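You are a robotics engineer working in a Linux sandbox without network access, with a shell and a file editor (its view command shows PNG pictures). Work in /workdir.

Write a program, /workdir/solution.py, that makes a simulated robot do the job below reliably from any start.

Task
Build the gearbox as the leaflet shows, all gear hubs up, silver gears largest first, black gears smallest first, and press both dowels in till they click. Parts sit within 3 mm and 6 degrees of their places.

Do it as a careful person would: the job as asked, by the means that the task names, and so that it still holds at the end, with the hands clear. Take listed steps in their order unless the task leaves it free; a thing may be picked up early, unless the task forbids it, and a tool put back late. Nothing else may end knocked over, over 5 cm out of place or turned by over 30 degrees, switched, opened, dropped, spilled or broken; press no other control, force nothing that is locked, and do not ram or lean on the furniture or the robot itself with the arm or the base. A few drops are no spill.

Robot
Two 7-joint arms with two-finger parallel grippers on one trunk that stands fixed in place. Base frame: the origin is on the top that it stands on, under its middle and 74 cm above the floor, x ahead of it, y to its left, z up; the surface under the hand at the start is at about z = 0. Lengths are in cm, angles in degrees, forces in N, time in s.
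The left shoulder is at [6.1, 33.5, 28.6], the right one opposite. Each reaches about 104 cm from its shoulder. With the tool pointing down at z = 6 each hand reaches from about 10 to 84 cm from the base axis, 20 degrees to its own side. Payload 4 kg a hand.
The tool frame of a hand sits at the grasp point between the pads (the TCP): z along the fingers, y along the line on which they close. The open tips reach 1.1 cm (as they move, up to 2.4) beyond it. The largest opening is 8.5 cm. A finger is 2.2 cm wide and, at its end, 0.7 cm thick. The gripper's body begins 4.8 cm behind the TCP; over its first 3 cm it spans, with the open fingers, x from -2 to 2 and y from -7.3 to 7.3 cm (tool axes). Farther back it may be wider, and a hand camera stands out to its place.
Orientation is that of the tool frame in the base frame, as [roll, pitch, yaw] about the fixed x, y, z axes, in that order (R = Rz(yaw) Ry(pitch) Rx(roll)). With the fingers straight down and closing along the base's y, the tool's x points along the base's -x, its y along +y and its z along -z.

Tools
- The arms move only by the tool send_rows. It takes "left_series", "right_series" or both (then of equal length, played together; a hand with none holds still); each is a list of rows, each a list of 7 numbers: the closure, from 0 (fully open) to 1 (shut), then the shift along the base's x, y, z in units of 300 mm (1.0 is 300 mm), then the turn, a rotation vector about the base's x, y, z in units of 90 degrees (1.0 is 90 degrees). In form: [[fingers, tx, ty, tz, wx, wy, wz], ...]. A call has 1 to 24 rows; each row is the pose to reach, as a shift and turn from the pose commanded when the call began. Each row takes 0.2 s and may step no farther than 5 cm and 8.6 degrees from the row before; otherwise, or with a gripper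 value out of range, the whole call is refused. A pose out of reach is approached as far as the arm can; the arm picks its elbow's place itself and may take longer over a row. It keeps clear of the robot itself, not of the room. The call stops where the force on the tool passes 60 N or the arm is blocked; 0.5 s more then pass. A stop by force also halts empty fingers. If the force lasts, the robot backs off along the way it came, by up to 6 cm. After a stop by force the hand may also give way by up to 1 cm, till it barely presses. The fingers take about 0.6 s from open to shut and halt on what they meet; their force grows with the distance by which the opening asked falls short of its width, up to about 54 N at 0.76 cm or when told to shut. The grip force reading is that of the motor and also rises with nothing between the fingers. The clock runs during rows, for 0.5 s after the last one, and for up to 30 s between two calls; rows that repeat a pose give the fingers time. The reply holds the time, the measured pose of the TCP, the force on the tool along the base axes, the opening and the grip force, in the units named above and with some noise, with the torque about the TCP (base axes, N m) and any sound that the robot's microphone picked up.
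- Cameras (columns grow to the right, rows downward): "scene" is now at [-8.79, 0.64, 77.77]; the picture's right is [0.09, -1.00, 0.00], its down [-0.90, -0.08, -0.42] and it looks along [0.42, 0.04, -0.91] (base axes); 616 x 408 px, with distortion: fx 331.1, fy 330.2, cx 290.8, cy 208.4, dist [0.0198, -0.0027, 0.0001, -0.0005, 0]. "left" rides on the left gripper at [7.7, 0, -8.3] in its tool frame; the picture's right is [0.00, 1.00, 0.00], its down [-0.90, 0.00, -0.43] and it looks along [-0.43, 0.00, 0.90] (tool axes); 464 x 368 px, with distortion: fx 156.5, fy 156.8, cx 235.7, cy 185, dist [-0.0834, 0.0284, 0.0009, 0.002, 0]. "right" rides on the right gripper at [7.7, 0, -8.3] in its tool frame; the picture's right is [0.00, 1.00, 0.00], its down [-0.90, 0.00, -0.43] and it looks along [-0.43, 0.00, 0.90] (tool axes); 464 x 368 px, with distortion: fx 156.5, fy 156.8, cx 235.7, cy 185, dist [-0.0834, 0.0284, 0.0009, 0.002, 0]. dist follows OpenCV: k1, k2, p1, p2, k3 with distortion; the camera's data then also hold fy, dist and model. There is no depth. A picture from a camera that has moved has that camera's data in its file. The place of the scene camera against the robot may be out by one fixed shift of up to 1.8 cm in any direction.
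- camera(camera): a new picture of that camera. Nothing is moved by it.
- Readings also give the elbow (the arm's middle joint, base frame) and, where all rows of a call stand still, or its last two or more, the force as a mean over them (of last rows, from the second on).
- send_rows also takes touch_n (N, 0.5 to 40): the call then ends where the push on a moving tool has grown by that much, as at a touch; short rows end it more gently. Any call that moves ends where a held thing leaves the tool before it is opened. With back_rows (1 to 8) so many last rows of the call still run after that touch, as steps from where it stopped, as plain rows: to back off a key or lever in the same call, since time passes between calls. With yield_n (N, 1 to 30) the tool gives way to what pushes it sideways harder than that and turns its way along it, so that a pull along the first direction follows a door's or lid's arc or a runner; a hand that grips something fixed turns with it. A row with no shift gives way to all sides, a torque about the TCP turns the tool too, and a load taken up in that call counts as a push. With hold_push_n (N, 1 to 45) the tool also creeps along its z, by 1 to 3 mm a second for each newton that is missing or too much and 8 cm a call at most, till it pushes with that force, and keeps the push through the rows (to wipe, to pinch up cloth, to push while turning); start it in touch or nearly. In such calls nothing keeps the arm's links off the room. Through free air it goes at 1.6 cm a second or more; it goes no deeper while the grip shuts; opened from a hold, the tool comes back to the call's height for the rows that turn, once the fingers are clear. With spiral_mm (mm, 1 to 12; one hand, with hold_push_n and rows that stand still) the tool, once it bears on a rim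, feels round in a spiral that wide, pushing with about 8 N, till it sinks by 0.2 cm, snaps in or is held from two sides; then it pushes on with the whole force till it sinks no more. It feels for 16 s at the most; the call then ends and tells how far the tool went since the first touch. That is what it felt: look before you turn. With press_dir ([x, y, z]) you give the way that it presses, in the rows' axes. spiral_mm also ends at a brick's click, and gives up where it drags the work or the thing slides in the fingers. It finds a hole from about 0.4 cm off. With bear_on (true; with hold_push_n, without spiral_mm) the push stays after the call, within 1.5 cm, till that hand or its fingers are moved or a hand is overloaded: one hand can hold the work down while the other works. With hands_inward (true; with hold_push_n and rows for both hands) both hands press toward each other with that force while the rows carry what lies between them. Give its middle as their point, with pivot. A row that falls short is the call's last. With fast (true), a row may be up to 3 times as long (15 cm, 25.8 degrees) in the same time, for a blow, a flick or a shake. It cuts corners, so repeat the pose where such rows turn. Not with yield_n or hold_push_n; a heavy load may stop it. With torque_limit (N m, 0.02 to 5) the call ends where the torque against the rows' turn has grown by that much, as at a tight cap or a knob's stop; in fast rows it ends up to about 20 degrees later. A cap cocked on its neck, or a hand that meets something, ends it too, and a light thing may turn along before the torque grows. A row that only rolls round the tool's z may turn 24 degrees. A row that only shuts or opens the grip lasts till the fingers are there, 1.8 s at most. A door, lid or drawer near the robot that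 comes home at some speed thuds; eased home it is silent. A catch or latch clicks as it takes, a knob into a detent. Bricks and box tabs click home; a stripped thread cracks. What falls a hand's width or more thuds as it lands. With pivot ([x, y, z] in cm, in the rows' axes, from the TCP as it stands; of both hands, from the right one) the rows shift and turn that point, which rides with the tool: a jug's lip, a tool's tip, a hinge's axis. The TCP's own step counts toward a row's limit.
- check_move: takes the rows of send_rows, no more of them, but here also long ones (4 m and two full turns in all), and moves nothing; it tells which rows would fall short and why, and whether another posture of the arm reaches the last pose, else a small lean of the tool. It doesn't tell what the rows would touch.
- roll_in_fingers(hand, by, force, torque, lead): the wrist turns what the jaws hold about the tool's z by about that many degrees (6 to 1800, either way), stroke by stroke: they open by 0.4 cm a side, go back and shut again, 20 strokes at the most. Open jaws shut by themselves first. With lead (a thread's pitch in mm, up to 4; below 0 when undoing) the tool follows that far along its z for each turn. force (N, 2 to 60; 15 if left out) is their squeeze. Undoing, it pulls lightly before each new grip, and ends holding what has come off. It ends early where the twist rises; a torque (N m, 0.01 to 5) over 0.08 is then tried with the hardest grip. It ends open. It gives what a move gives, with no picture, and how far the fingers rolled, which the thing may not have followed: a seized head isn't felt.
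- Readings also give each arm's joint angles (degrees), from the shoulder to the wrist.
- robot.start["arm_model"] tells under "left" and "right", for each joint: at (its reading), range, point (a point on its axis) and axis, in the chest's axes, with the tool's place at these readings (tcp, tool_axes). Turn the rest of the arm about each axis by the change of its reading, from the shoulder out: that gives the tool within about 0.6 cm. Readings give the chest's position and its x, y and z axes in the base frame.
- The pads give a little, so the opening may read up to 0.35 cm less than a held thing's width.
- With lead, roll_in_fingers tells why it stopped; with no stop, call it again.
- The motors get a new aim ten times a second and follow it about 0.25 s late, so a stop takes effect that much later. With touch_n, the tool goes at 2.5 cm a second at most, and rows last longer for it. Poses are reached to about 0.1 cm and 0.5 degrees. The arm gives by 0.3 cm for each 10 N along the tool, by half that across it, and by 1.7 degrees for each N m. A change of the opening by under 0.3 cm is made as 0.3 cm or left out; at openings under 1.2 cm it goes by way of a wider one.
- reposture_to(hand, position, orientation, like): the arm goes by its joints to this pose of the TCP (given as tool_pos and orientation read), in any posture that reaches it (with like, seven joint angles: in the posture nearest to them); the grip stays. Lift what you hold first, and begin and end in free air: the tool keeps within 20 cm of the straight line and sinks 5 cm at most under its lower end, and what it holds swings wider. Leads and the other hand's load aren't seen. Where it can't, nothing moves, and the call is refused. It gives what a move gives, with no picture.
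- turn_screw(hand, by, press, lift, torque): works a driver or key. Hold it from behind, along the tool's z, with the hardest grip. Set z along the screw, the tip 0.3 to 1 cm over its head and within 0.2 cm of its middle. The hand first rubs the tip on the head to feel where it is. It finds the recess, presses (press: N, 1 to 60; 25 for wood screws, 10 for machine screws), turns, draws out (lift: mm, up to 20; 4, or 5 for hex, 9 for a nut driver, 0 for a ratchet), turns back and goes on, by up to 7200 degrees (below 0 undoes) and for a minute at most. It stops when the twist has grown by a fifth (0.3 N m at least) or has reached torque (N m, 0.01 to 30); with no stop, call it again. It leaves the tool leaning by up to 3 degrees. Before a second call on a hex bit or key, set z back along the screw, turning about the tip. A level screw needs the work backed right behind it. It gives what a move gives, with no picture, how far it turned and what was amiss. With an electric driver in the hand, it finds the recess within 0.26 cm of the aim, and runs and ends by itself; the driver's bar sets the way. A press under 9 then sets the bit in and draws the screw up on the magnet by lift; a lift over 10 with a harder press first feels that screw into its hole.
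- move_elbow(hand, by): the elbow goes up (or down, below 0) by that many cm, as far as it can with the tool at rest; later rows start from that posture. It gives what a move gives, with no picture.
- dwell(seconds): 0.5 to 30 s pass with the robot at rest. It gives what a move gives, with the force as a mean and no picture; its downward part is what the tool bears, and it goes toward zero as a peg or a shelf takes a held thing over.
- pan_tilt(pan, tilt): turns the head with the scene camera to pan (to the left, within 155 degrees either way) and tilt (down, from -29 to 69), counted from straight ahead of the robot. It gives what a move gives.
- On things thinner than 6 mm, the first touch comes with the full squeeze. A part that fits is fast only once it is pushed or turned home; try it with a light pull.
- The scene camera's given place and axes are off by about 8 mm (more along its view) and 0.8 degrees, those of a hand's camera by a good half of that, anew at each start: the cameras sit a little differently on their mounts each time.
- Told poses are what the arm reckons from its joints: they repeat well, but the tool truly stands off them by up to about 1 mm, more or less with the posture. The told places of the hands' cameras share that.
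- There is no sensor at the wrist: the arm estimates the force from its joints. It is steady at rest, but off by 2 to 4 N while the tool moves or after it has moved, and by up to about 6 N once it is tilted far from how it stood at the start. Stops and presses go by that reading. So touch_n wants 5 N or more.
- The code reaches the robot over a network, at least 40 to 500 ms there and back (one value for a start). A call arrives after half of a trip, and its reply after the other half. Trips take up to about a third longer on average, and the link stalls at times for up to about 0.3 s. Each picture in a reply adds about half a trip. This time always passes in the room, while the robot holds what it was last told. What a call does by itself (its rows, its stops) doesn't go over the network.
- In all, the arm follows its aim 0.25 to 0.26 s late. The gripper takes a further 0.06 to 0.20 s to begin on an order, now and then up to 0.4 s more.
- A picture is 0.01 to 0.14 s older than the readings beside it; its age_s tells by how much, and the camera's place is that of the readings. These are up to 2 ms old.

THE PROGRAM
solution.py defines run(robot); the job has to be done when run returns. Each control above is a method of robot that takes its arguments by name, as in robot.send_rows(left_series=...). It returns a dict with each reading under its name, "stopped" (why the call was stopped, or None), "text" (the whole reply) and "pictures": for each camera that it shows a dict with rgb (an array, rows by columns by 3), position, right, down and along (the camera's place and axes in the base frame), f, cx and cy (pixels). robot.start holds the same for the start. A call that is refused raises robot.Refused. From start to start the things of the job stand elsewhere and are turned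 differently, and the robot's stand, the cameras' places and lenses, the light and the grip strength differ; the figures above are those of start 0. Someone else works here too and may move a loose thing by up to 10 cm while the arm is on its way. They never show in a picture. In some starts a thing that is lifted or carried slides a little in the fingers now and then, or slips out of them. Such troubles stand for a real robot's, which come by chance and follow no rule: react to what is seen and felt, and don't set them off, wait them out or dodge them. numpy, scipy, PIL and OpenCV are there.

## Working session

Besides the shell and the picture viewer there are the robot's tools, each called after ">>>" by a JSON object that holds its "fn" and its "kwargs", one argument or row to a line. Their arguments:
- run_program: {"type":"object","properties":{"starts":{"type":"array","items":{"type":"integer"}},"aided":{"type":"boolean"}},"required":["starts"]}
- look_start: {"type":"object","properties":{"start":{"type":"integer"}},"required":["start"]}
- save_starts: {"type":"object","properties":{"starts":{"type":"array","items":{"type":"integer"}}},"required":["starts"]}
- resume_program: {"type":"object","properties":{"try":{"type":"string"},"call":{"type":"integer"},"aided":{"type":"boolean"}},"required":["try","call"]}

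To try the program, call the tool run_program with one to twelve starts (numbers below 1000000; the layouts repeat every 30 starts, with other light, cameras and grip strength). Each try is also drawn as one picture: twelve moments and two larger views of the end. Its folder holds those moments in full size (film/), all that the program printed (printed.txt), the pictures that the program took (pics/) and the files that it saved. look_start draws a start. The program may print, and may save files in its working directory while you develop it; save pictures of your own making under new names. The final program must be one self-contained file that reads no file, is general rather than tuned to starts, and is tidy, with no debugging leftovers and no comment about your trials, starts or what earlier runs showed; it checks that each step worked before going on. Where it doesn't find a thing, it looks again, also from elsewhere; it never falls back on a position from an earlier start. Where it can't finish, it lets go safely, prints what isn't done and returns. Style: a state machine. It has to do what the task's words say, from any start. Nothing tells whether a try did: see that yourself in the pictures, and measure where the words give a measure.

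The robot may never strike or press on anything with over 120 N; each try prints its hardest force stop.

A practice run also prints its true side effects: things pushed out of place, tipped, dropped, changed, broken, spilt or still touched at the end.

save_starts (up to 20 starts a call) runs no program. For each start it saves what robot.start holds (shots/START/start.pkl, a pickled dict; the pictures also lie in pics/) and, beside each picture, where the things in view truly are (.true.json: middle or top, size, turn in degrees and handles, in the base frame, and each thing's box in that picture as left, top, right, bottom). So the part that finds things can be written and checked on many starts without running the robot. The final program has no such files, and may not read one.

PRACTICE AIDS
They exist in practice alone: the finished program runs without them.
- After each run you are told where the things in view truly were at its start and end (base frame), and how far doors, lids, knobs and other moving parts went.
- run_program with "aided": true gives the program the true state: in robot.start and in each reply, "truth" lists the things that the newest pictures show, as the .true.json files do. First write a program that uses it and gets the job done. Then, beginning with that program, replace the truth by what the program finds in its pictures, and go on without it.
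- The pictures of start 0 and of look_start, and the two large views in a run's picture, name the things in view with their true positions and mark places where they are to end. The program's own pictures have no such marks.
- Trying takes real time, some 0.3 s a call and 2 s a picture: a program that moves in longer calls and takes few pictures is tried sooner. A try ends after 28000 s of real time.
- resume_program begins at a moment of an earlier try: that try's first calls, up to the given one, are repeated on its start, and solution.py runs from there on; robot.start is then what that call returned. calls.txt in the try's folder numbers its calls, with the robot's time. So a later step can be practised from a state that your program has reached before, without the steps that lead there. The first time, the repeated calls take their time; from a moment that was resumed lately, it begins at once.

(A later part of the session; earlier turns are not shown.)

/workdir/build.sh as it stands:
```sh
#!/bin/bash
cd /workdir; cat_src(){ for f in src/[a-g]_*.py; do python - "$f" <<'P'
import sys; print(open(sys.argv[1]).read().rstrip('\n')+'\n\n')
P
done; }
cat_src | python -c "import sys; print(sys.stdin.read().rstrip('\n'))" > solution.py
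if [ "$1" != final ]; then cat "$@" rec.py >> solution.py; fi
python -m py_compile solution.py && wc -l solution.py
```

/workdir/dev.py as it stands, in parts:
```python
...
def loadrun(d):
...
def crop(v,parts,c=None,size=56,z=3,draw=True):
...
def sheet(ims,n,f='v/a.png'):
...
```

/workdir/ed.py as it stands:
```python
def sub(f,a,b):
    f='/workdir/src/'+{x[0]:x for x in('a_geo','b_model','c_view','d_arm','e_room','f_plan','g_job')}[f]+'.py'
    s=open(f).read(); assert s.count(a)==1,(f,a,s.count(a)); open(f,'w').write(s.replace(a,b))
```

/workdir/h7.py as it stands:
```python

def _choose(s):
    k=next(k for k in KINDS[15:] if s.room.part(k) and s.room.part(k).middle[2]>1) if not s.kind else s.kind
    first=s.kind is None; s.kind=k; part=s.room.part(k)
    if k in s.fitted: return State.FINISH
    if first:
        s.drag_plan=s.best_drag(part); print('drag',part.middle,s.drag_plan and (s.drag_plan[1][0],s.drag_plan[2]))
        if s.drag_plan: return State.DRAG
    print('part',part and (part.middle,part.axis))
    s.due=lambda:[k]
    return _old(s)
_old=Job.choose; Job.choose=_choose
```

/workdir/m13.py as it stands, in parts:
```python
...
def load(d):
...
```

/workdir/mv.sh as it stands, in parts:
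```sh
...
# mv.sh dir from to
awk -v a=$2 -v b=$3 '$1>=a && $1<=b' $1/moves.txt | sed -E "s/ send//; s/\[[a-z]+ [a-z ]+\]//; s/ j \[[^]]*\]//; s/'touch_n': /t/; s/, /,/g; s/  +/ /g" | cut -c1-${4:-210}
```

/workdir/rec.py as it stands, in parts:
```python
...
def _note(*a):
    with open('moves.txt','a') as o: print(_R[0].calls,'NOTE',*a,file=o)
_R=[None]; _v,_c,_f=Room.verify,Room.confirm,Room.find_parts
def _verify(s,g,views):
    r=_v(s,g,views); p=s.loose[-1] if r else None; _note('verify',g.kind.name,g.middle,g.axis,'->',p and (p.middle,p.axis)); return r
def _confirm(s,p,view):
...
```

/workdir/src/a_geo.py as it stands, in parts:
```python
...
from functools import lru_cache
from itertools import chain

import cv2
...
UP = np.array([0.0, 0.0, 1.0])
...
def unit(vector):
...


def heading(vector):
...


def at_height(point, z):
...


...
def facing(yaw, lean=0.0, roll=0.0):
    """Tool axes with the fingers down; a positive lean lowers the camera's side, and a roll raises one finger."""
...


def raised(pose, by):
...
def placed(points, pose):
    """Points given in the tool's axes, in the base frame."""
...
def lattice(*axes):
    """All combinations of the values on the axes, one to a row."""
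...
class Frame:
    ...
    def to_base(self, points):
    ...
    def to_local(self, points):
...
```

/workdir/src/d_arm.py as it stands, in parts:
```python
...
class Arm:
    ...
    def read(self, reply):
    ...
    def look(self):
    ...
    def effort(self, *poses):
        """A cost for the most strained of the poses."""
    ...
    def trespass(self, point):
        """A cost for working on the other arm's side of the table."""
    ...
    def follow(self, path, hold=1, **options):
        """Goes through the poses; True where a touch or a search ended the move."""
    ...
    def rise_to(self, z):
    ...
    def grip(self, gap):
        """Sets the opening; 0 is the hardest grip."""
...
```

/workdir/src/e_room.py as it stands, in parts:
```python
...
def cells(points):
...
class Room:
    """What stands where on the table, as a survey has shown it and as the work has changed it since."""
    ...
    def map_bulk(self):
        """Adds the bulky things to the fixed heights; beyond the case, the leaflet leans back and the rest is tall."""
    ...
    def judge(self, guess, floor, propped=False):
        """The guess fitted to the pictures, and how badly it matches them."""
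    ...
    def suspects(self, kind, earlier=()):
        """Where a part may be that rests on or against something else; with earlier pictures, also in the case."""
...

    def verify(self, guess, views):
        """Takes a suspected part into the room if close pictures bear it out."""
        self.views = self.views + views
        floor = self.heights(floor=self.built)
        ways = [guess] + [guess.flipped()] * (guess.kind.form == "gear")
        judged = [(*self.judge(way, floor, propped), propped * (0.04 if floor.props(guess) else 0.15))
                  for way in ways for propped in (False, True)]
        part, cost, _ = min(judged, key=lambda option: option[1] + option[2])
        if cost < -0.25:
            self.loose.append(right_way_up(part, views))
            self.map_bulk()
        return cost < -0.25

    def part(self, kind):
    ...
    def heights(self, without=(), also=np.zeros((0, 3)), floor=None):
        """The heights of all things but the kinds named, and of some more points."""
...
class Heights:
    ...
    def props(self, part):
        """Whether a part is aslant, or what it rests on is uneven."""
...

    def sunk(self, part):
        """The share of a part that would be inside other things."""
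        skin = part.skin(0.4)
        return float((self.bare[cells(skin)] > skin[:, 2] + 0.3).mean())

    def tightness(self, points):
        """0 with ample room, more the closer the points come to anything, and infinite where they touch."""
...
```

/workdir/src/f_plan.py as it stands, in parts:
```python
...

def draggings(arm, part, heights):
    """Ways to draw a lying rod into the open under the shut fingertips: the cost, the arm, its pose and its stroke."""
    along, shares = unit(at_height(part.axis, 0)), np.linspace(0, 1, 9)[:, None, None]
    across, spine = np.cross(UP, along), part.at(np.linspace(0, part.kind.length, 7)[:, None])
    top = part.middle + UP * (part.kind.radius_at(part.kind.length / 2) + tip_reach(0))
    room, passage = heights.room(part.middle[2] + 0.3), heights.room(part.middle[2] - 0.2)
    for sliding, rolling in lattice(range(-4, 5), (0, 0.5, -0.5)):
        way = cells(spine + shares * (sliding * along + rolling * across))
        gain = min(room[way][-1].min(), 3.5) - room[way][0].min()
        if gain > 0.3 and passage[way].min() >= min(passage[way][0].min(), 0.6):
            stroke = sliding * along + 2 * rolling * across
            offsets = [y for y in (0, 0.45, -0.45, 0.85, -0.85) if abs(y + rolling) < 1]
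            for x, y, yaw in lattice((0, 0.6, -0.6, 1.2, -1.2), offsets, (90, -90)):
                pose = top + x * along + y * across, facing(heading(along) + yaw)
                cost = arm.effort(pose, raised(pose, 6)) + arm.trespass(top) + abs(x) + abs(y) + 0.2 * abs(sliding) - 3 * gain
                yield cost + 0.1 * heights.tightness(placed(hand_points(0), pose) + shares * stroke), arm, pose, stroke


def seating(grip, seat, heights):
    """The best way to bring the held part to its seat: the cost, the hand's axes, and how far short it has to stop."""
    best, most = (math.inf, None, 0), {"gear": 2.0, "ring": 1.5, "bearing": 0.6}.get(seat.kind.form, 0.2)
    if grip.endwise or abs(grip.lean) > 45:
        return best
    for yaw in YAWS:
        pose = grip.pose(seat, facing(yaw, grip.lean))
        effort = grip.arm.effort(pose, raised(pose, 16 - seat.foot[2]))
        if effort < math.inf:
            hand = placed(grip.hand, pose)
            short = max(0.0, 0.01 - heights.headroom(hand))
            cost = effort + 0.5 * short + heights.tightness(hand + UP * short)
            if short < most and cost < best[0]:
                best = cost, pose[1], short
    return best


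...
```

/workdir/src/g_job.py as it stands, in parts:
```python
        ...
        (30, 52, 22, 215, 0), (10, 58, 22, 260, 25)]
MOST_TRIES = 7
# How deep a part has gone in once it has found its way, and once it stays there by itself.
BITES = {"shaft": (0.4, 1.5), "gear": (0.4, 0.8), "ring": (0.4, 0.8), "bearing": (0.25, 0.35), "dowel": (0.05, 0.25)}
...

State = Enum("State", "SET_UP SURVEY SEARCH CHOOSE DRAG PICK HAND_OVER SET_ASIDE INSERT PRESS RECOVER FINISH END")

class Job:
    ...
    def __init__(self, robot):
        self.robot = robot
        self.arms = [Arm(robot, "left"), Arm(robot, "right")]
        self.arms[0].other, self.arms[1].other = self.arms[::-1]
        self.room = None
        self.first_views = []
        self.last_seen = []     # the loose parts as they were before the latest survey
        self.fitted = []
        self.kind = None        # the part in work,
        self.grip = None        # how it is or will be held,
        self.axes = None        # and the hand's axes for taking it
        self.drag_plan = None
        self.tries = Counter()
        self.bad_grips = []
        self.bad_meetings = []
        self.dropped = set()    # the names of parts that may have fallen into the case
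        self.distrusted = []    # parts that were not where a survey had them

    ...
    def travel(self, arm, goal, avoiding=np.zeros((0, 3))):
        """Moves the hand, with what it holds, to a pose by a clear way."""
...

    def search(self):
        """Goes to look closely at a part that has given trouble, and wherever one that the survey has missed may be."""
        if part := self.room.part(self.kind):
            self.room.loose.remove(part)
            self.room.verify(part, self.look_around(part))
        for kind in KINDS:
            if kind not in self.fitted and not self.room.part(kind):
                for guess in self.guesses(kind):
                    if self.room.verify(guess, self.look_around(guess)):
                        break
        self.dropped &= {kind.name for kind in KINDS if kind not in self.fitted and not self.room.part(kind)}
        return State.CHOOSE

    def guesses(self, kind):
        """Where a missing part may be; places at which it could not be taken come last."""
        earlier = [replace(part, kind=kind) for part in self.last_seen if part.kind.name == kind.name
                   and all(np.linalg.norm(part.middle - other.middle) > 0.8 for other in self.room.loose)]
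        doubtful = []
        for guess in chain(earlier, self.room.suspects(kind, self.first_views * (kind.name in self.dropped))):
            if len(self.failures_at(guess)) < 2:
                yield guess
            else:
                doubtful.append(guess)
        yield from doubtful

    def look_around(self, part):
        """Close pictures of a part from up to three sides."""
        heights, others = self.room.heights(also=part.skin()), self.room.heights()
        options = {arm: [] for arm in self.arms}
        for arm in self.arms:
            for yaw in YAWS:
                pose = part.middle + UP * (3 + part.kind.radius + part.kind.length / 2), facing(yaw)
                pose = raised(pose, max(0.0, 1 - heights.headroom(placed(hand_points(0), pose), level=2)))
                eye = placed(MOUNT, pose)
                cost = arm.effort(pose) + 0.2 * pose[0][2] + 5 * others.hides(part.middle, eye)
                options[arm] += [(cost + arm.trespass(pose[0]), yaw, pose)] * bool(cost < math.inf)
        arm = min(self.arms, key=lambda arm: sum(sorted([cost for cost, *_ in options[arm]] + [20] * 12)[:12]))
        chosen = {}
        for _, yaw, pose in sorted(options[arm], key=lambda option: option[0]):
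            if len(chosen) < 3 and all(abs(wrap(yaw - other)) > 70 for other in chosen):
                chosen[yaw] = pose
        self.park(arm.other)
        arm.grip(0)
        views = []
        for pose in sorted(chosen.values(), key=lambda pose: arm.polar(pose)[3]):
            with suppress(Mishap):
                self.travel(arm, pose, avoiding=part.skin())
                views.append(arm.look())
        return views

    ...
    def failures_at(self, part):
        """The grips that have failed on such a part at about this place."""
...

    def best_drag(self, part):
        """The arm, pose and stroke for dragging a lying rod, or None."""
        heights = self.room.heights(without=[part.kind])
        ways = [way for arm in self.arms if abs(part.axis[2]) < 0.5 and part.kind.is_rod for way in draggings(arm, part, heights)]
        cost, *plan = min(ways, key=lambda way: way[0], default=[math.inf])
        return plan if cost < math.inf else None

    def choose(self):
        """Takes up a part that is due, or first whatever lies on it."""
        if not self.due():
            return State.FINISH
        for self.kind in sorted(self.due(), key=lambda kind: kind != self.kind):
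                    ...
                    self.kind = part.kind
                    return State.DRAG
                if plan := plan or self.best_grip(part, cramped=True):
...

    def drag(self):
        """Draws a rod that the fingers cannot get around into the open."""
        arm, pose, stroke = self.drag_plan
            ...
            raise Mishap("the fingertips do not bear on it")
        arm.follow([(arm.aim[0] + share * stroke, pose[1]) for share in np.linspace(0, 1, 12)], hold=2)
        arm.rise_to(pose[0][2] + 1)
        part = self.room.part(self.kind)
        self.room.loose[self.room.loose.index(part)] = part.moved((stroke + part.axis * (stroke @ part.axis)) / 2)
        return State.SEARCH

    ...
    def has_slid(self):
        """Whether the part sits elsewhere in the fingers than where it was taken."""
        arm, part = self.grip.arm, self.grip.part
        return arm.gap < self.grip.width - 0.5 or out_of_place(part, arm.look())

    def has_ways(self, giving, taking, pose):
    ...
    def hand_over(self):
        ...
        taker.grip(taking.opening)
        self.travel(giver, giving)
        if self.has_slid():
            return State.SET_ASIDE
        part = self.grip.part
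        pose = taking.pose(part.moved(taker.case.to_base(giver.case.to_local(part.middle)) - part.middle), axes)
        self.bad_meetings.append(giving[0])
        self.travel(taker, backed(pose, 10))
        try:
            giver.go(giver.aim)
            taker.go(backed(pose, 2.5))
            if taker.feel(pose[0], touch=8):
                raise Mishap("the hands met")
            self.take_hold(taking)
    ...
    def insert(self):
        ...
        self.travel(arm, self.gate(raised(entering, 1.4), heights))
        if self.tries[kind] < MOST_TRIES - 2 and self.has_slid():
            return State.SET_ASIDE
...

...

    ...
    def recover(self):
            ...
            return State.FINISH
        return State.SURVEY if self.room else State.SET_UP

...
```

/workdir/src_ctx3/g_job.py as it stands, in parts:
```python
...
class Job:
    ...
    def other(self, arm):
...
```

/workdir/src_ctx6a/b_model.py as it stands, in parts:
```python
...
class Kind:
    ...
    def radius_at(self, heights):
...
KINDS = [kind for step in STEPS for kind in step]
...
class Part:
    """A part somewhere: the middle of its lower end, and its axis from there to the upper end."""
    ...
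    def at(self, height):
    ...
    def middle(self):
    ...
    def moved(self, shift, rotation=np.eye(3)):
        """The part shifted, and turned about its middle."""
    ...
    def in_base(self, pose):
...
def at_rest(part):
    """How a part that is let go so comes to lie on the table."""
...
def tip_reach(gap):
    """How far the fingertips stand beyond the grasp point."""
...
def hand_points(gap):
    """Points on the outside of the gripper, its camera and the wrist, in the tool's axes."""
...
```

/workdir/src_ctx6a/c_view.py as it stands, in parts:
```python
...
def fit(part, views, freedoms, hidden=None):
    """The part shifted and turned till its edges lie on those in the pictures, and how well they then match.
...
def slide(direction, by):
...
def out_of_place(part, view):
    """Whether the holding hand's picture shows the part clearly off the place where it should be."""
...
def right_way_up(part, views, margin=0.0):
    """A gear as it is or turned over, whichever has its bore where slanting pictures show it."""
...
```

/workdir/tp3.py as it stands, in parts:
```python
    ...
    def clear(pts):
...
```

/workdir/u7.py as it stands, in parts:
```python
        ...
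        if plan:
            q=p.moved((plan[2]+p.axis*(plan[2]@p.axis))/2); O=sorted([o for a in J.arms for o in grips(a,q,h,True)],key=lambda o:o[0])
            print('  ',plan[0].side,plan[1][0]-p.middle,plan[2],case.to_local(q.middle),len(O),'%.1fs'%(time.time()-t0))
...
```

>>> {"fn": "resume_program", "kwargs": {
  "try": "032_start149",
  "call": 85,
  "aided": true
}}

```text
start 149: the program ran to its end; ended at 204 s after 10 calls; force stops 0; side effects: none; picture: runs/033_start149/film.png
truly, at the start (base frame, cm): black mainshaft middle [39.8, -18.9, 6.7], turned -89.0 degrees; silver layshaft middle [39.9, -23.9, 6.0], turned -89.0 degrees; short kick spindle middle [25.1, -27.0, 3.8], turned -55.0 degrees; largest silver gear middle [20.0, 11.5, 0.8], turned 156.0 degrees; large silver gear middle [8.3, 15.3, 0.8], turned -55.0 degrees; medium silver gear middle [43.8, 32.7, 0.8], turned 38.0 degrees; small silver gear middle [49.2, 43.3, 0.8], turned 9.0 degrees; small black gear middle [32.2, 22.3, 0.8], turned -168.0 degrees; medium black gear middle [35.6, 40.6, 0.8], turned -78.0 degrees; large black gear middle [25.1, 39.7, 0.8], turned 21.0 degrees; kick pinion middle [18.1, -11.3, 0.8], turned -38.0 degrees; kick ratchet middle [56.0, -20.4, 0.5], turned 122.0 degrees; sealed bearing middle [27.7, -18.0, 0.5], turned 168.0 degrees; sealed bearing middle [31.2, -25.3, 0.5], turned -102.0 degrees; hollow dowel middle [34.8, -11.9, 1.4], turned -77.0 degrees; hollow dowel middle [41.3, -42.1, 0.6], turned -19.0 degrees
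truly, at the end (base frame, cm): black mainshaft middle [39.8, -18.9, 6.7], turned -89.0 degrees; silver layshaft middle [39.9, -23.9, 6.0], turned -89.0 degrees; short kick spindle middle [25.1, -27.0, 3.8], turned -55.0 degrees; largest silver gear middle [20.0, 11.5, 0.8], turned 156.0 degrees; large silver gear middle [8.3, 15.3, 0.8], turned -55.0 degrees; medium silver gear middle [43.8, 32.7, 0.8], turned 38.0 degrees; small silver gear middle [49.2, 43.3, 0.8], turned 9.0 degrees; small black gear middle [32.2, 22.3, 0.8], turned -168.0 degrees; medium black gear middle [35.6, 40.6, 0.8], turned -78.0 degrees; large black gear middle [25.1, 39.7, 0.8], turned 21.0 degrees; kick pinion middle [18.1, -11.3, 0.8], turned -38.0 degrees; kick ratchet middle [56.0, -20.4, 0.5], turned 122.0 degrees; sealed bearing middle [27.7, -18.0, 0.5], turned 168.0 degrees; sealed bearing middle [31.2, -25.3, 0.5], turned -102.0 degrees; hollow dowel middle [35.2, -12.2, 1.4], turned -75.0 degrees; hollow dowel middle [41.3, -42.1, 0.6], turned -19.0 degrees
[ 34.81 -12.29   5.83] [([34.8, -11.9, 1.4], None)]
[ 34.82 -12.25   4.36] [ 0.6 -0.3 -0.8]
[ 34.82 -12.26   4.35] [-0.5 -1.4  6. ] [([34.8, -11.8, 1.4], None)]
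[ 36.17 -12.17   4.48] [-5.2  1.   9.6] [([35.1, -11.7, 1.6], None)]
[ 36.57 -13.18   4.32] [1.9 0.2 6. ] [([35.2, -12.2, 1.4], None)]
[([35.2, -12.2, 1.4], None)]
time 203.8 calls 10 pics 5 cpu 0
```

```bash
cd /workdir && grep "NOTE" runs/032_start143/moves.txt | cut -c1-200; python - <<'E'
from ed import sub
s=open('src/f_plan.py').read(); a=s.index('def draggings'); b=s.index('def seating')
s=s[:a]+'''def rollings(arm, part, heights):
    """Ways to roll a lying rod into the open under the shut fingertips: the cost, the arm, its pose and its stroke."""
    along, shares = unit(at_height(part.axis, 0)), np.linspace(0, 1, 5)[:, None, None]
    across, spine = np.cross(UP, along), part.at(np.linspace(0, part.kind.length, 7)[:, None])
    top = part.middle + UP * (part.kind.radius_at(part.kind.length / 2) + tip_reach(0))
    room = heights.room(part.middle[2] - 0.2)
    for by, x, y, yaw in lattice((0.5, -0.5, 0.9, -0.9), (0, 0.5, -0.5, 1, -1), (0, 0.45, -0.45), (90, -90)):
        gain = room[cells(spine + by * across)].min() - room[cells(spine)].min()
        if gain > 0.15 and abs(y + by) < 1:
            pose, stroke = (top + x * along + y * across, facing(heading(along) + yaw)), 2 * by * across
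            cost = arm.effort(pose, raised(pose, 6)) + arm.trespass(top) + abs(x) - 3 * gain
            yield cost + 0.1 * heights.tightness(placed(hand_points(0), pose) + shares * stroke), arm, pose, stroke


'''+s[b:]
open('src/f_plan.py','w').write(s)
s=open('src/g_job.py').read()
s=s.replace('CHOOSE DRAG PICK','CHOOSE ROLL PICK').replace('State.DRAG','State.ROLL').replace('drag_plan','roll_plan').replace('best_drag','best_roll').replace('draggings','rollings').replace('for dragging a','for rolling a').replace('def drag(self)','def roll(self)').replace('"""Draws a rod that','"""Rolls a rod that')
open('src/g_job.py','w').write(s)
sub('g','''        arm.follow([(arm.aim[0] + share * stroke, pose[1]) for share in np.linspace(0, 1, 12)], hold=2)
        arm.rise_to(pose[0][2] + 1)
''','''        arm.follow([(arm.aim[0] + share * stroke, pose[1]) for share in np.linspace(-0.3, 1, 14).clip(0)], hold_push_n=6)
        arm.aim = arm.position, pose[1]
        arm.rise_to(pose[0][2] + 1)
''')
sub('g','''part.moved((stroke + part.axis * (stroke @ part.axis)) / 2)''','''part.moved(stroke / 2)''')
sub('e','''        judged = [(*self.judge(way, floor, propped), propped * (0.04 if floor.props(guess) else 0.15))
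                  for way in ways for propped in (False, True)]
''','''        judged = [(*self.judge(floor.settled(way), floor), 0.0) for way in ways]
        judged += [(*self.judge(way, floor, propped=True), 0.04 if floor.props(guess) else 0.15) for way in ways]
''')
sub('e','''    def sunk(self, part):''','''    def settled(self, part):
        """The part resting level on whatever is under it."""
        part = at_rest(part)
        skin = part.skin(0.4)
        under = self.bare[cells(skin[skin[:, 2] < 0.1])]
        return part.moved(UP * under[under < 0.3 + max(under.min(), part.middle[2] + 0.6)].max())

    def sunk(self, part):''')
E
sed -i 's/best_drag/best_roll/; s/q=p.moved((plan\[2\]+p.axis\*(plan\[2\]@p.axis))\/2)/q=p.moved(plan[2]\/2)/' u7.py; python u7.py
```

```text
74 NOTE found 15
84 NOTE verify hollow dowel [29.83 -6.13  1.39] [1.   0.08 0.  ] -> (array([29.78, -6.15,  1.39]), array([0.99, 0.14, 0.  ]))
99 NOTE verify hollow dowel [31.83 -6.37  1.39] [0.99 0.14 0.  ] -> None
108 NOTE verify hollow dowel [29.77 -6.14  1.39] [0.99 0.14 0.  ] -> (array([29.75, -6.2 ,  1.39]), array([0.99, 0.16, 0.  ]))
121 NOTE verify hollow dowel [33.7  -5.56  1.39] [0.99 0.16 0.  ] -> None
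129 NOTE verify hollow dowel [29.75 -6.21  1.39] [0.99 0.16 0.  ] -> (array([29.78, -6.22,  1.39]), array([0.99, 0.17, 0.  ]))
142 NOTE verify hollow dowel [33.72 -5.54  1.39] [0.99 0.17 0.  ] -> None
151 NOTE verify hollow dowel [29.77 -6.25  1.39] [0.98 0.2  0.  ] -> (array([29.77, -6.25,  1.39]), array([0.98, 0.19, 0.  ]))
166 NOTE verify hollow dowel [33.7  -5.48  1.39] [0.98 0.19 0.  ] -> None
175 NOTE verify hollow dowel [29.85 -6.23  1.39] [0.99 0.15 0.  ] -> (array([29.78, -6.25,  1.39]), array([0.98, 0.2 , 0.  ]))
188 NOTE verify hollow dowel [31.84 -6.34  1.39] [0.98 0.2  0.  ] -> None
196 NOTE verify hollow dowel [29.85 -6.23  1.39] [0.99 0.15 0.  ] -> (array([29.78, -6.25,  1.39]), array([0.98, 0.2 , 0.  ]))
209 NOTE verify hollow dowel [31.84 -6.34  1.39] [0.98 0.2  0.  ] -> None
217 NOTE verify hollow dowel [29.85 -6.23  1.39] [0.99 0.15 0.  ] -> (array([29.78, -6.22,  1.39]), array([0.98, 0.18, 0.  ]))
230 NOTE verify hollow dowel [33.72 -5.5   1.39] [0.98 0.18 0.  ] -> None
239 NOTE verify hollow dowel [22.27 -5.11  1.19] [-0.17  0.99 -0.03] -> None
249 NOTE verify hollow dowel [22.56 19.08  1.  ] [-0.04  0.99 -0.11] -> None
260 NOTE verify hollow dowel [41.14  6.19  1.39] [0.43 0.88 0.2 ] -> (array([41.14,  6.19,  1.39]), array([0.43, 0.88, 0.2 ]))
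304 NOTE found 15
305 NOTE verify hollow dowel [ 14.29 -26.37   0.6 ] [ 0.78 -0.63  0.  ] -> (array([ 14.29, -26.37,   0.6 ]), array([ 0.78, -0.63,  0.  ]))
314 NOTE verify hollow dowel [41.14  6.19  1.39] [0.43 0.88 0.2 ] -> None
326 NOTE verify hollow dowel [30.53 -6.13  1.45] [-0.98 -0.21  0.01] -> (array([30.5 , -6.2 ,  1.45]), array([-0.96, -0.27,  0.01]))
334 NOTE confirm hollow dowel [ 14.29 -26.37   0.6 ] -> (array([0., 0., 0.]), array([ 0.78, -0.63,  0.  ]))
347 NOTE confirm hollow dowel [ 42.07 -11.96   0.6 ] -> (array([-0.09, -0.07,  0.  ]), array([ 0.88, -0.47,  0.  ]))
374 NOTE confirm hollow dowel [ 42.01 -12.07   1.2 ] -> (array([0.05, 0.07, 0.  ]), array([0., 0., 1.]))
027_start96
   left [-1.   -0.09  3.05] [ 0.16 -1.79 -0.  ] [-4.56 -9.94  1.75] 48 0.5s
   left [-1.   -0.04  3.05] [ 0.08 -1.8  -0.  ] [-4.55 -9.88  1.78] 53 0.4s
   left [-0.5  -0.02  3.05] [ 0.06 -1.8  -0.  ] [ -4.72 -10.07   1.75] 89 0.5s
   left [-0.5   0.04  3.05] [-0.15 -1.79  0.  ] [ -4.72 -10.13   1.73] 95 0.5s
027_start113
   left [ 1.04 -0.36  3.05] [ 0.09 -1.   -0.  ] [ 1.33 -8.85  1.45] 27 0.5s
   left [ 0.55 -0.39  3.05] [ 0.12 -0.99 -0.  ] [ 1.51 -8.96  1.43] 37 0.5s
   left [ 0.58 -0.35  3.05] [ 0.19 -0.98 -0.  ] [ 1.42 -8.96  1.39] 36 0.5s
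   left [ 0.54 -0.4   3.05] [ 0.1 -1.  -0. ] [ 1.38 -8.99  1.41] 33 0.5s
027_start118
   left [ 0.47 -0.48  3.05] [-0.07 -1.    0.  ] [-0.46 -9.9   1.43] 12 0.4s
   left [ 0.45 -0.5   3.05] [-0.11 -0.99  0.  ] [-0.54 -9.84  1.46] 9 0.4s
   none
   left [ 0.48 -0.47  3.05] [-0.04 -1.    0.  ] [-0.53 -9.77  1.48] 10 0.4s
027_start119
   right [0.49 0.1  3.05] [ 0.35 -1.77 -0.  ] [ 1.61 -9.92  1.38] 226 0.5s
   right [0.   0.   3.05] [ 0.13 -1.8  -0.  ] [  1.43 -10.1    1.43] 260 0.5s
   right [0.5  0.05 3.05] [ 0.18 -1.79 -0.  ] [  1.46 -10.09   1.4 ] 272 0.5s
   right [1.   0.04 3.05] [ 0.07 -1.8  -0.  ] [ 1.22 -9.8   1.41] 123 0.5s
```

```bash
cd /workdir && python - <<'E'
from ed import sub
sub('e','''        part = at_rest(part)
        skin = part.skin(0.4)
        under = self.bare[cells(skin[skin[:, 2] < 0.1])]
        return part.moved(UP * under[under < 0.3 + max(under.min(), part.middle[2] + 0.6)].max())
''','''        skin = at_rest(part).skin(0.4)
        under = self.bare[cells(skin[skin[:, 2] < 0.1])]
        return at_rest(part).moved(UP * under[under <= max(under.min(), part.middle[2] - 0.1)].max())
''')
sub('g','''        self.room.loose[self.room.loose.index(part)] = part.moved(stroke / 2)
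''','''        self.room.loose[self.room.loose.index(part)] = part.moved(stroke / 2)
        self.last_seen = [part.moved(stroke * share) for share in (0, 1, 1.7)]
''')
sub('g','''        self.last_seen = []     # the loose parts as they were before the latest survey''','''        self.last_seen = []     # where to look first for a part that has gone missing''')
s=open('rec.py').read()
s=s.replace("r=_v(s,g,views); p=s.loose[-1] if r else None; _note('verify',g.kind.name,g.middle,g.axis,'->',p and (p.middle,p.axis)); return r","_J.clear(); r=_v(s,g,views); p=s.loose[-1] if r else None; _note('verify',g.kind.name,g.middle,g.axis,'->',p and (p.middle,p.axis),np.array(_J)); return r\n_J=[]; _j=Room.judge\ndef _judge(s,*a,**k):\n    r=_j(s,*a,**k); _J.append(r[1]); return r\nRoom.judge=_judge")
open('rec.py','w').write(s)
s=open('h7.py').read().replace('KINDS[15:]','KINDS[14:]').replace('drag_plan','roll_plan').replace('best_drag','best_roll').replace('DRAG','ROLL')
open('h7.py','w').write(s)
E
./build.sh h7.py
```

```text
1938 solution.py
```

>>> {"fn": "run_program", "kwargs": {
  "starts": [148,143],
  "aided": true
}}

```text
start 148: the program ran to its end; ended at 825 s after 358 calls; force stops 0; side effects: none; picture: runs/034_start148/film.png
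truly, at the start (base frame, cm): black mainshaft middle [44.4, -32.3, 6.7], turned -107.0 degrees; silver layshaft middle [42.9, -37.1, 6.0], turned -107.0 degrees; short kick spindle middle [18.5, -36.7, 3.8], turned 157.0 degrees; largest silver gear middle [58.9, 19.4, 0.8], turned -70.0 degrees; large silver gear middle [15.3, -3.6, 0.8], turned 19.0 degrees; medium silver gear middle [35.8, 12.2, 0.8], turned -10.0 degrees; small silver gear middle [44.2, 22.2, 0.8], turned 145.0 degrees; small black gear middle [45.6, 7.8, 0.8], turned -70.0 degrees; medium black gear middle [28.6, 15.1, 0.8], turned -132.0 degrees; large black gear middle [17.5, 28.6, 0.8], turned -171.0 degrees; kick pinion middle [25.1, -27.7, 0.8], turned -31.0 degrees; kick ratchet middle [27.9, -42.7, 0.5], turned 96.0 degrees; sealed bearing middle [16.8, -19.1, 0.5], turned 100.0 degrees; sealed bearing middle [46.8, -4.8, 0.5], turned -56.0 degrees; hollow dowel middle [33.0, -22.2, 1.4], turned -72.0 degrees; hollow dowel middle [51.2, -17.6, 0.6], turned 73.0 degrees
truly, at the end (base frame, cm): black mainshaft middle [44.4, -32.3, 6.7], turned -107.0 degrees; silver layshaft middle [42.9, -37.1, 6.0], turned -107.0 degrees; short kick spindle middle [18.5, -36.7, 3.8], turned 157.0 degrees; largest silver gear middle [58.9, 19.4, 0.8], turned -70.0 degrees; large silver gear middle [15.3, -3.6, 0.8], turned 19.0 degrees; medium silver gear middle [35.8, 12.2, 0.8], turned -10.0 degrees; small silver gear middle [44.2, 22.2, 0.8], turned 145.0 degrees; small black gear middle [45.6, 7.8, 0.8], turned -70.0 degrees; medium black gear middle [28.6, 15.1, 0.8], turned -132.0 degrees; large black gear middle [17.5, 28.6, 0.8], turned -171.0 degrees; kick pinion middle [25.1, -27.7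, 0.8], turned -31.0 degrees; kick ratchet middle [27.9, -42.7, 0.5], turned 96.0 degrees; sealed bearing middle [16.8, -19.1, 0.5], turned 100.0 degrees; sealed bearing middle [46.8, -4.8, 0.5], turned -56.0 degrees; hollow dowel middle [33.3, -39.2, 0.6], turned -88.0 degrees; hollow dowel middle [18.2, 10.0, 0.6], turned 75.0 degrees
drag [ 32.97 -22.24   1.45] (array([ 33.43, -22.73,   4.5 ]), array([-0.1, -1. ,  0. ]))
part (array([57.28, 19.28,  1.6 ]), array([-1.  , -0.06,  0.  ]))
PICK hollow dowel: the fingers closed to 0.00 cm, not to 1.20
part (array([ 51.05, -17.59,   0.6 ]), array([ 0.94, -0.33,  0.  ]))
part (array([18.02,  9.97,  0.6 ]), array([-0.97,  0.26,  0.  ]))
part (array([17.95, 10.01,  0.6 ]), array([-0.97,  0.26,  0.  ]))
part (array([18.02, 10.  ,  0.6 ]), array([-0.97,  0.26,  0.  ]))
part (array([18.  ,  9.93,  0.6 ]), array([-0.97,  0.26,  0.  ]))
part (array([18.06,  9.9 ,  0.6 ]), array([-0.97,  0.26,  0.  ]))
part (array([18.02, 10.  ,  0.6 ]), array([-0.97,  0.26,  0.  ]))
part (array([18.04,  9.96,  0.6 ]), array([-0.97,  0.26,  0.  ]))
part (array([18.04,  9.99,  0.6 ]), array([-0.97,  0.26,  0.  ]))
part (array([18.06,  9.95,  0.6 ]), array([-0.97,  0.26,  0.  ]))
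part (array([18.05,  9.92,  0.6 ]), array([-0.97,  0.26,  0.  ]))
Not fitted: short kick spindle (kick), silver layshaft (lay), black mainshaft (main), kick pinion (kick), largest silver gear (lay), kick ratchet (kick), small black gear (main), large silver gear (lay), medium black gear (main), medium silver gear (lay), large black gear (main), small silver gear (lay), sealed bearing (main), sealed bearing (lay), hollow dowel (near boss), hollow dowel (far boss)
time 824.5 calls 358 pics 92 cpu 110

start 143: the program ran to its end; ended at 396 s after 163 calls; force stops 0; side effects: none; picture: runs/034_start143/film.png
truly, at the start (base frame, cm): black mainshaft middle [31.0, -14.1, 6.7], turned -57.0 degrees; silver layshaft middle [33.8, -18.3, 6.0], turned -57.0 degrees; short kick spindle middle [21.9, -27.1, 3.8], turned -88.0 degrees; largest silver gear middle [12.3, 9.2, 0.8], turned -123.0 degrees; large silver gear middle [38.5, 39.7, 0.8], turned -120.0 degrees; medium silver gear middle [41.7, 7.0, 0.8], turned -16.0 degrees; small silver gear middle [18.2, 54.8, 0.8], turned -20.0 degrees; small black gear middle [49.2, 43.2, 0.8], turned 165.0 degrees; medium black gear middle [21.0, 29.1, 0.8], turned 3.0 degrees; large black gear middle [27.3, 39.6, 0.8], turned -88.0 degrees; kick pinion middle [19.8, -17.2, 0.8], turned 55.0 degrees; kick ratchet middle [43.8, -4.5, 0.5], turned -179.0 degrees; sealed bearing middle [35.1, -36.9, 0.5], turned -147.0 degrees; sealed bearing middle [21.2, -34.4, 0.5], turned -43.0 degrees; hollow dowel middle [29.8, -6.2, 1.4], turned -95.0 degrees; hollow dowel middle [14.2, -26.6, 0.6], turned 53.0 degrees
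truly, at the end (base frame, cm): black mainshaft middle [31.0, -14.1, 6.7], turned -57.0 degrees; silver layshaft middle [33.8, -18.3, 6.0], turned -57.0 degrees; short kick spindle middle [21.9, -27.1, 3.8], turned -88.0 degrees; largest silver gear middle [12.3, 9.2, 0.8], turned -123.0 degrees; large silver gear middle [38.5, 39.7, 0.8], turned -120.0 degrees; medium silver gear middle [41.7, 7.0, 0.8], turned -16.0 degrees; small silver gear middle [18.2, 54.8, 0.8], turned -20.0 degrees; small black gear middle [49.2, 43.2, 0.8], turned 165.0 degrees; medium black gear middle [21.0, 29.1, 0.8], turned 3.0 degrees; large black gear middle [27.3, 39.6, 0.8], turned -88.0 degrees; kick pinion middle [19.8, -17.2, 0.8], turned 55.0 degrees; kick ratchet middle [43.8, -4.5, 0.5], turned -179.0 degrees; sealed bearing middle [35.1, -36.9, 0.5], turned -147.0 degrees; sealed bearing middle [21.2, -34.4, 0.5], turned -43.0 degrees; hollow dowel middle [31.2, -3.1, 6.4], turned -157.0 degrees; hollow dowel middle [14.2, -26.6, 0.6], turned 53.0 degrees
drag [29.81 -6.16  1.45] (array([30.85, -6.51,  4.5 ]), array([ 0.1 , -0.99, -0.  ]))
part (array([29.81, -6.33,  1.45]), array([0.98, 0.17, 0.  ]))
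part (array([ 42.02, -11.97,   0.6 ]), array([0.7 , 0.71, 0.  ]))
part (array([ 42.02, -12.03,   1.2 ]), array([0., 0., 1.]))
Not fitted: short kick spindle (kick), silver layshaft (lay), black mainshaft (main), kick pinion (kick), largest silver gear (lay), kick ratchet (kick), small black gear (main), large silver gear (lay), medium black gear (main), medium silver gear (lay), large black gear (main), small silver gear (lay), sealed bearing (main), sealed bearing (lay), hollow dowel (near boss)
time 395.9 calls 163 pics 41 cpu 54
```

```bash
cd /workdir && grep "NOTE verify" runs/034_start148/moves.txt runs/034_start143/moves.txt -h | cut -c1-200; grep -n "" runs/034_start148/moves.txt | awk -F: '$1>185 && $1<235' | cut -d: -f2- | sed -E "s/ send//; s/\[[a-z]+ [a-z ]+\]//; s/ j \[[^]]*\]//; s/'touch_n': /t/; s/, /,/g; s/  +/ /g" | cut -c1-150
```

```text
81 NOTE verify hollow dowel [ 32.92 -22.09   1.39] [ 1.   -0.04  0.  ] -> (array([ 32.97, -22.24,   1.45]), array([ 1. , -0.1,  0. ])) [-0.42 -0.44]
101 NOTE verify hollow dowel [ 32.93 -22.73   1.45] [ 1.  -0.1  0. ] -> None [-0.2  -0.15]
110 NOTE verify hollow dowel [ 32.97 -22.24   1.45] [ 1.  -0.1  0. ] -> None [-0.06  0.02]
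117 NOTE verify hollow dowel [ 32.88 -23.23   1.45] [ 1.  -0.1  0. ] -> None [ 0.15 -0.1 ]
129 NOTE verify hollow dowel [ 32.81 -23.93   1.45] [ 1.  -0.1  0. ] -> None [0.62 0.7 ]
137 NOTE verify hollow dowel [57.31 18.52  1.55] [-0.73  0.02 -0.69] -> (array([57.28, 19.28,  1.6 ]), array([-1.  , -0.06,  0.  ])) [-0.31 -0.09]
200 NOTE verify hollow dowel [ 51.22 -17.44   0.6 ] [ 0.94 -0.33  0.  ] -> (array([ 51.05, -17.59,   0.6 ]), array([ 0.94, -0.33,  0.  ])) [-0.33 -0.36]
83 NOTE verify hollow dowel [29.83 -6.08  1.39] [1.   0.03 0.  ] -> (array([29.81, -6.16,  1.45]), array([0.99, 0.1 , 0.  ])) [-0.39 -0.4 ]
99 NOTE verify hollow dowel [29.86 -6.66  1.45] [0.99 0.1  0.  ] -> (array([29.81, -6.33,  1.45]), array([0.98, 0.17, 0.  ])) [-0.38 -0.33]
178 PIC 61 survey.tour.look_from
179 446.3 survey.tour.look_from l [20.78,13.16,22.0] [180,-1,0] F [2.1,-0.7,-0.1] gap 0.0 
180 PIC 62 survey.tour.look_from
181 449.0 survey.tour.look_from l [34.83,13.17,22.07] [180,-1,0] F [0.5,0.4,-1.7] gap 0.0 
182 PIC 63 survey.tour.look_from
183 452.6 survey.tour.look_from l [48.02,39.98,22.05] [180,-1,-65] F [3.2,0.5,-0.2] gap 0.0 
184 PIC 64 survey.tour.look_from
185 456.3 survey.tour.look_from l [21.99,32.96,22.11] [-180,24,0] F [1.0,1.3,0.2] gap 0.0 
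186 PIC 65 survey.tour.look_from
187 459.6 survey.tour.look_from l [29.93,52.01,22.08] [180,0,35] F [0.1,0.6,-0.3] gap 0.0 
188 PIC 66 survey.tour.look_from
189 462.6 survey.tour.look_from l [10.01,57.99,22.07] [-180,24,80] F [1.2,2.3,-0.9] gap 0.0 
190 PIC 67 survey.tour.look_from
191 465.4 survey.tour l [30.03,57.98,32.07] [-180,0,35] F [0.0,0.8,0.1] gap 0.0 
191 NOTE found 16
192 476.9 search.look_around r [29.99,-57.95,32.03] [-180,0,-35] F [-0.4,-0.2,0.1] gap 0.0 
193 477.9 search.look_around.travel r move [29.99,-57.95,32.03] [-180,0,-35] F [-0.4,-0.2,0.1] gap 0.0 ['right hand out of reach,approached as far as 
194 483.5 search.look_around.travel r [51.14,-17.38,16.49] [-180,0,-60] F [-0.8,-1.2,0.6] gap 0.0 
195 485.3 search.look_around.travel r [51.16,-17.46,5.94] [-180,0,-60] F [0.4,1.2,0.9] gap 0.0 
196 PIC 68 search.look_around
197 489.8 search.look_around.travel r [51.16,-17.46,10.55] [-180,0,15] F [0.5,1.0,2.6] gap 0.0 
198 PIC 69 search.look_around
199 494.3 search.look_around.travel r [51.15,-17.41,5.65] [-180,0,90] F [0.3,0.3,-0.1] gap 0.0 
200 PIC 70 search.look_around
200 NOTE verify hollow dowel [ 51.22 -17.44 0.6 ] [ 0.94 -0.33 0. ] -> (array([ 51.05,-17.59, 0.6 ]),array([ 0.94,-0.33, 0. ])) [-0.33 -0.36]
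201 497.6 pick r [51.15,-17.4,5.65] [-180,0,90] F [0.2,0.3,-0.1] gap 2.6 
202 501.6 pick.travel r [49.88,-17.19,5.29] [180,0,161] F [-0.6,0.4,0.5] gap 2.6 
203 PIC 71 pick
203 NOTE confirm hollow dowel [ 51.05 -17.59 0.6 ] -> (array([0.04,0.02,0. ]),array([ 0.92,-0.39, 0. ]))
204 503.0 pick r [49.98,-17.12,4.77] [-180,0,157] F [0.8,0.4,1.6] gap 2.6 
205 504.9 pick r {t8} [50.02,-17.1,2.6] [-180,0,157] F [0.6,0.8,1.4] gap 2.6 
206 506.5 pick.take_hold r [50.02,-17.1,2.61] [-180,0,157] F [0.6,0.8,1.4] gap 1.2 
207 509.2 hand_over l [30.0,58.0,32.06] [-180,0,35] F [0.2,0.8,0.2] gap 3.2 
208 514.8 hand_over.travel r [39.3,-8.03,21.71] [-180,21,34] F [-0.5,-0.3,1.3] gap 1.2 foot 19.83 
209 520.2 hand_over.travel r [42.54,14.1,17.84] [-124,90,-19] F [1.8,0.4,0.0] gap 1.2 foot 17.79 
210 521.6 hand_over.travel r [42.49,14.11,13.88] [-174,90,-70] F [1.7,0.2,0.0] gap 1.2 foot 13.83 
211 PIC 72 hand_over.has_slid
212 527.6 set_aside.travel r [19.05,9.74,13.02] [-180,0,-15] F [0.9,0.5,0.2] gap 1.2 foot 11.03 
213 529.2 set_aside.travel r [19.03,9.69,4.63] [-180,0,-15] F [-0.4,1.1,0.3] gap 1.2 foot 2.64 
214 531.2 set_aside r {t8} [19.12,9.67,2.48] [-180,0,-15] F [-0.5,0.9,2.1] gap 1.16 foot 0.49 ['stopped in row 1 (right hand)']
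215 532.6 set_aside r [19.12,9.69,2.48] [-180,0,-15] F [-0.4,1.1,2.3] gap 2.64 
216 533.6 set_aside r [19.11,9.72,5.17] [-180,0,-15] F [0.2,1.0,0.3] gap 2.64 
217 535.0 pick r [19.1,9.7,5.13] [-180,0,-15] F [0.2,1.1,0.3] gap 2.64 
218 537.2 pick.travel r [19.11,9.69,5.22] [-180,0,-15] F [0.2,1.7,0.1] gap 2.64 
219 PIC 73 pick
219 NOTE confirm hollow dowel [18.02 9.97 0.6 ] -> (array([0. ,0.19,0. ]),array([-0.98, 0.22, 0. ]))
220 538.6 pick r [19.12,9.93,4.81] [-180,0,-13] F [-0.3,1.2,1.6] gap 2.64 
221 540.5 pick r {t8} [19.1,9.93,2.6] [-180,0,-13] F [-0.2,0.0,1.2] gap 2.64 
222 542.1 pick.take_hold r [19.1,9.92,2.6] [-180,0,-13] F [-0.3,-0.2,1.2] gap 1.2 
```

```bash
cd /workdir && cat > u9.py <<'E'
from tp import *
V,case=loadrun('runs/034_start148'); ims=[]
for v in V:
    if 'has_slid' in v.tag and len(ims)<4:
        r=pickle.load(open(v.file,'rb'))['ex']; p=Part(KINDS[14],*r['held'][:2]).in_base(v.pose)
        closing = v.pose[1][:, 1]; aside = np.cross(closing, unit(p.middle - v.position))
        near=fit(p,[v],[slide(aside,.2)]); far=fit(p,[v],[slide(aside,1.2)])
        t=min((t for t in v.truth if t['name']=='hollow dowel'),key=lambda t:np.linalg.norm(p.middle-t['centre']),default=None)
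        print(v.file[-8:],near[1],far[1],far[0].middle-p.middle,t and np.array(t['centre'])-p.middle)
        ims+=[crop(v,[p,far[0]],size=80,z=4),crop(v,[p],size=80,z=4,draw=False)]
sheet(ims,4)
E
python u9.py
```

```text
p072.pkl 0.19386263191699982 0.2701262831687927 [ 0.11 -0.43  0.54] [ 0.12 -0.04 -0.03]
p074.pkl 0.18129190802574158 0.23258213698863983 [ 0.1  -0.38  0.48] [ 0.11 -0.01 -0.1 ]
```

View /workdir/v/a.png

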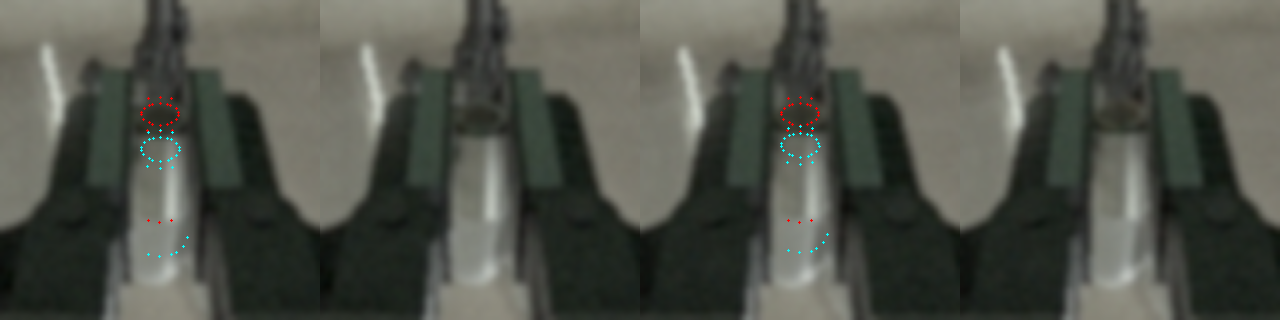

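```bash
cd /workdir && python - <<'E'
from ed import sub
sub('g','''        """Whether the part sits elsewhere in the fingers than where it was taken."""
        arm, part = self.grip.arm, self.grip.part
        return arm.gap < self.grip.width - 0.5 or out_of_place(part, arm.look())
''','''        """Whether the part sits elsewhere in the fingers than where it was taken; pictures may say so twice at most."""
        arm = self.grip.arm
        seen = self.slides[self.kind] < 2 and out_of_place(self.grip.part, arm.look())
        self.slides[self.kind] += seen
        return seen or arm.gap < self.grip.width - 0.5
''')
sub('g','''        if self.tries[kind] < MOST_TRIES - 2 and self.has_slid():''','''        if self.has_slid():''')
sub('g','''        self.tries = Counter()
''','''        self.tries = Counter()
        self.slides = Counter()
''')
sub('g','MOST_TRIES = 7','MOST_TRIES = 10')
sub('g','''        self.travel(giver, giving)
        if self.has_slid():
            return State.SET_ASIDE
        part = self.grip.part
        pose = taking.pose(part.moved(taker.case.to_base(giver.case.to_local(part.middle)) - part.middle), axes)
        self.bad_meetings.append(giving[0])
''','''        self.bad_meetings.append(giving[0])
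        self.travel(giver, giving)
        if self.has_slid():
            return State.SET_ASIDE
        part = self.grip.part
        pose = taking.pose(part.moved(taker.case.to_base(giver.case.to_local(part.middle)) - part.middle), axes)
''')
s=open('src/g_job.py').read(); a=s.index('    def search(self)'); b=s.index('    def look_around(')
s=s[:a]+'''    def search(self):
        """Goes to look closely at a part that has given trouble, and wherever one that the survey has missed may be."""
        if part := self.room.part(self.kind):
            self.room.loose.remove(part)
            part, cost = self.room.examine(part, self.look_around(part))
            if cost < LIKELY:
                self.room.add(part)
        for kind in self.missing():
            candidates = []
            for guess in self.guesses(kind):
                part, cost = self.room.examine(guess, self.look_around(guess))
                if cost < LIKELY:
                    candidates.append((cost + 0.05 * len(self.failures_at(part)), part))
                    if candidates[-1][0] < CERTAIN:
                        break
            if candidates:
                self.room.add(min(candidates, key=lambda candidate: candidate[0])[1])
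        self.dropped &= {kind.name for kind in self.missing()}
        return State.CHOOSE

    def missing(self):
        return [kind for kind in KINDS if kind not in self.fitted and not self.room.part(kind)]

    def guesses(self, kind):
        """Where a missing part may be."""
        for part in self.last_seen:
            if part.kind.name == kind.name and all(np.linalg.norm(part.middle - other.middle) > 0.8 for other in self.room.loose):
                yield replace(part, kind=kind)
        yield from self.room.suspects(kind, self.first_views * (kind.name in self.dropped))

'''+s[b:]
open('src/g_job.py','w').write(s)
sub('a','''from itertools import chain
''','')
sub('g','''# How deep a part has gone in once''','''# The costs of a match with close pictures under which a part may well be there, and no other place need be seen.
LIKELY, CERTAIN = -0.25, -0.35
# How deep a part has gone in once''')
sub('e','''    def verify(self, guess, views):
        """Takes a suspected part into the room if close pictures bear it out."""''','''    def examine(self, guess, views):
        """A suspected part fitted to new, close pictures, and how badly it matches them."""''')
sub('e','''        if cost < -0.25:
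            self.loose.append(right_way_up(part, views))
            self.map_bulk()
        return cost < -0.25
''','''        return right_way_up(part, views), cost

    def add(self, part):
        self.loose.append(part)
        self.map_bulk()
''')
sub('g','''        self.last_seen = [part.moved(stroke * share) for share in (0, 1, 1.7)]
        return State.SEARCH''','''        return State.SURVEY''')
sub('g','''# where to look first for a part that has gone missing''','''# the loose parts as they were before the latest survey''')
s=open('rec.py').read()
s=s.replace("Room.verify","Room.examine").replace("p=s.loose[-1] if r else None; _note('verify',g.kind.name,g.middle,g.axis,'->',p and (p.middle,p.axis),np.array(_J))","p=r[0]; _note('verify',g.kind.name,g.middle,g.axis,'->',(p.middle,p.axis),np.array(_J))")
open('rec.py','w').write(s)
E
grep -n "verify" src/*.py fk*.py | head; ./build.sh
```

```text
1935 solution.py
```

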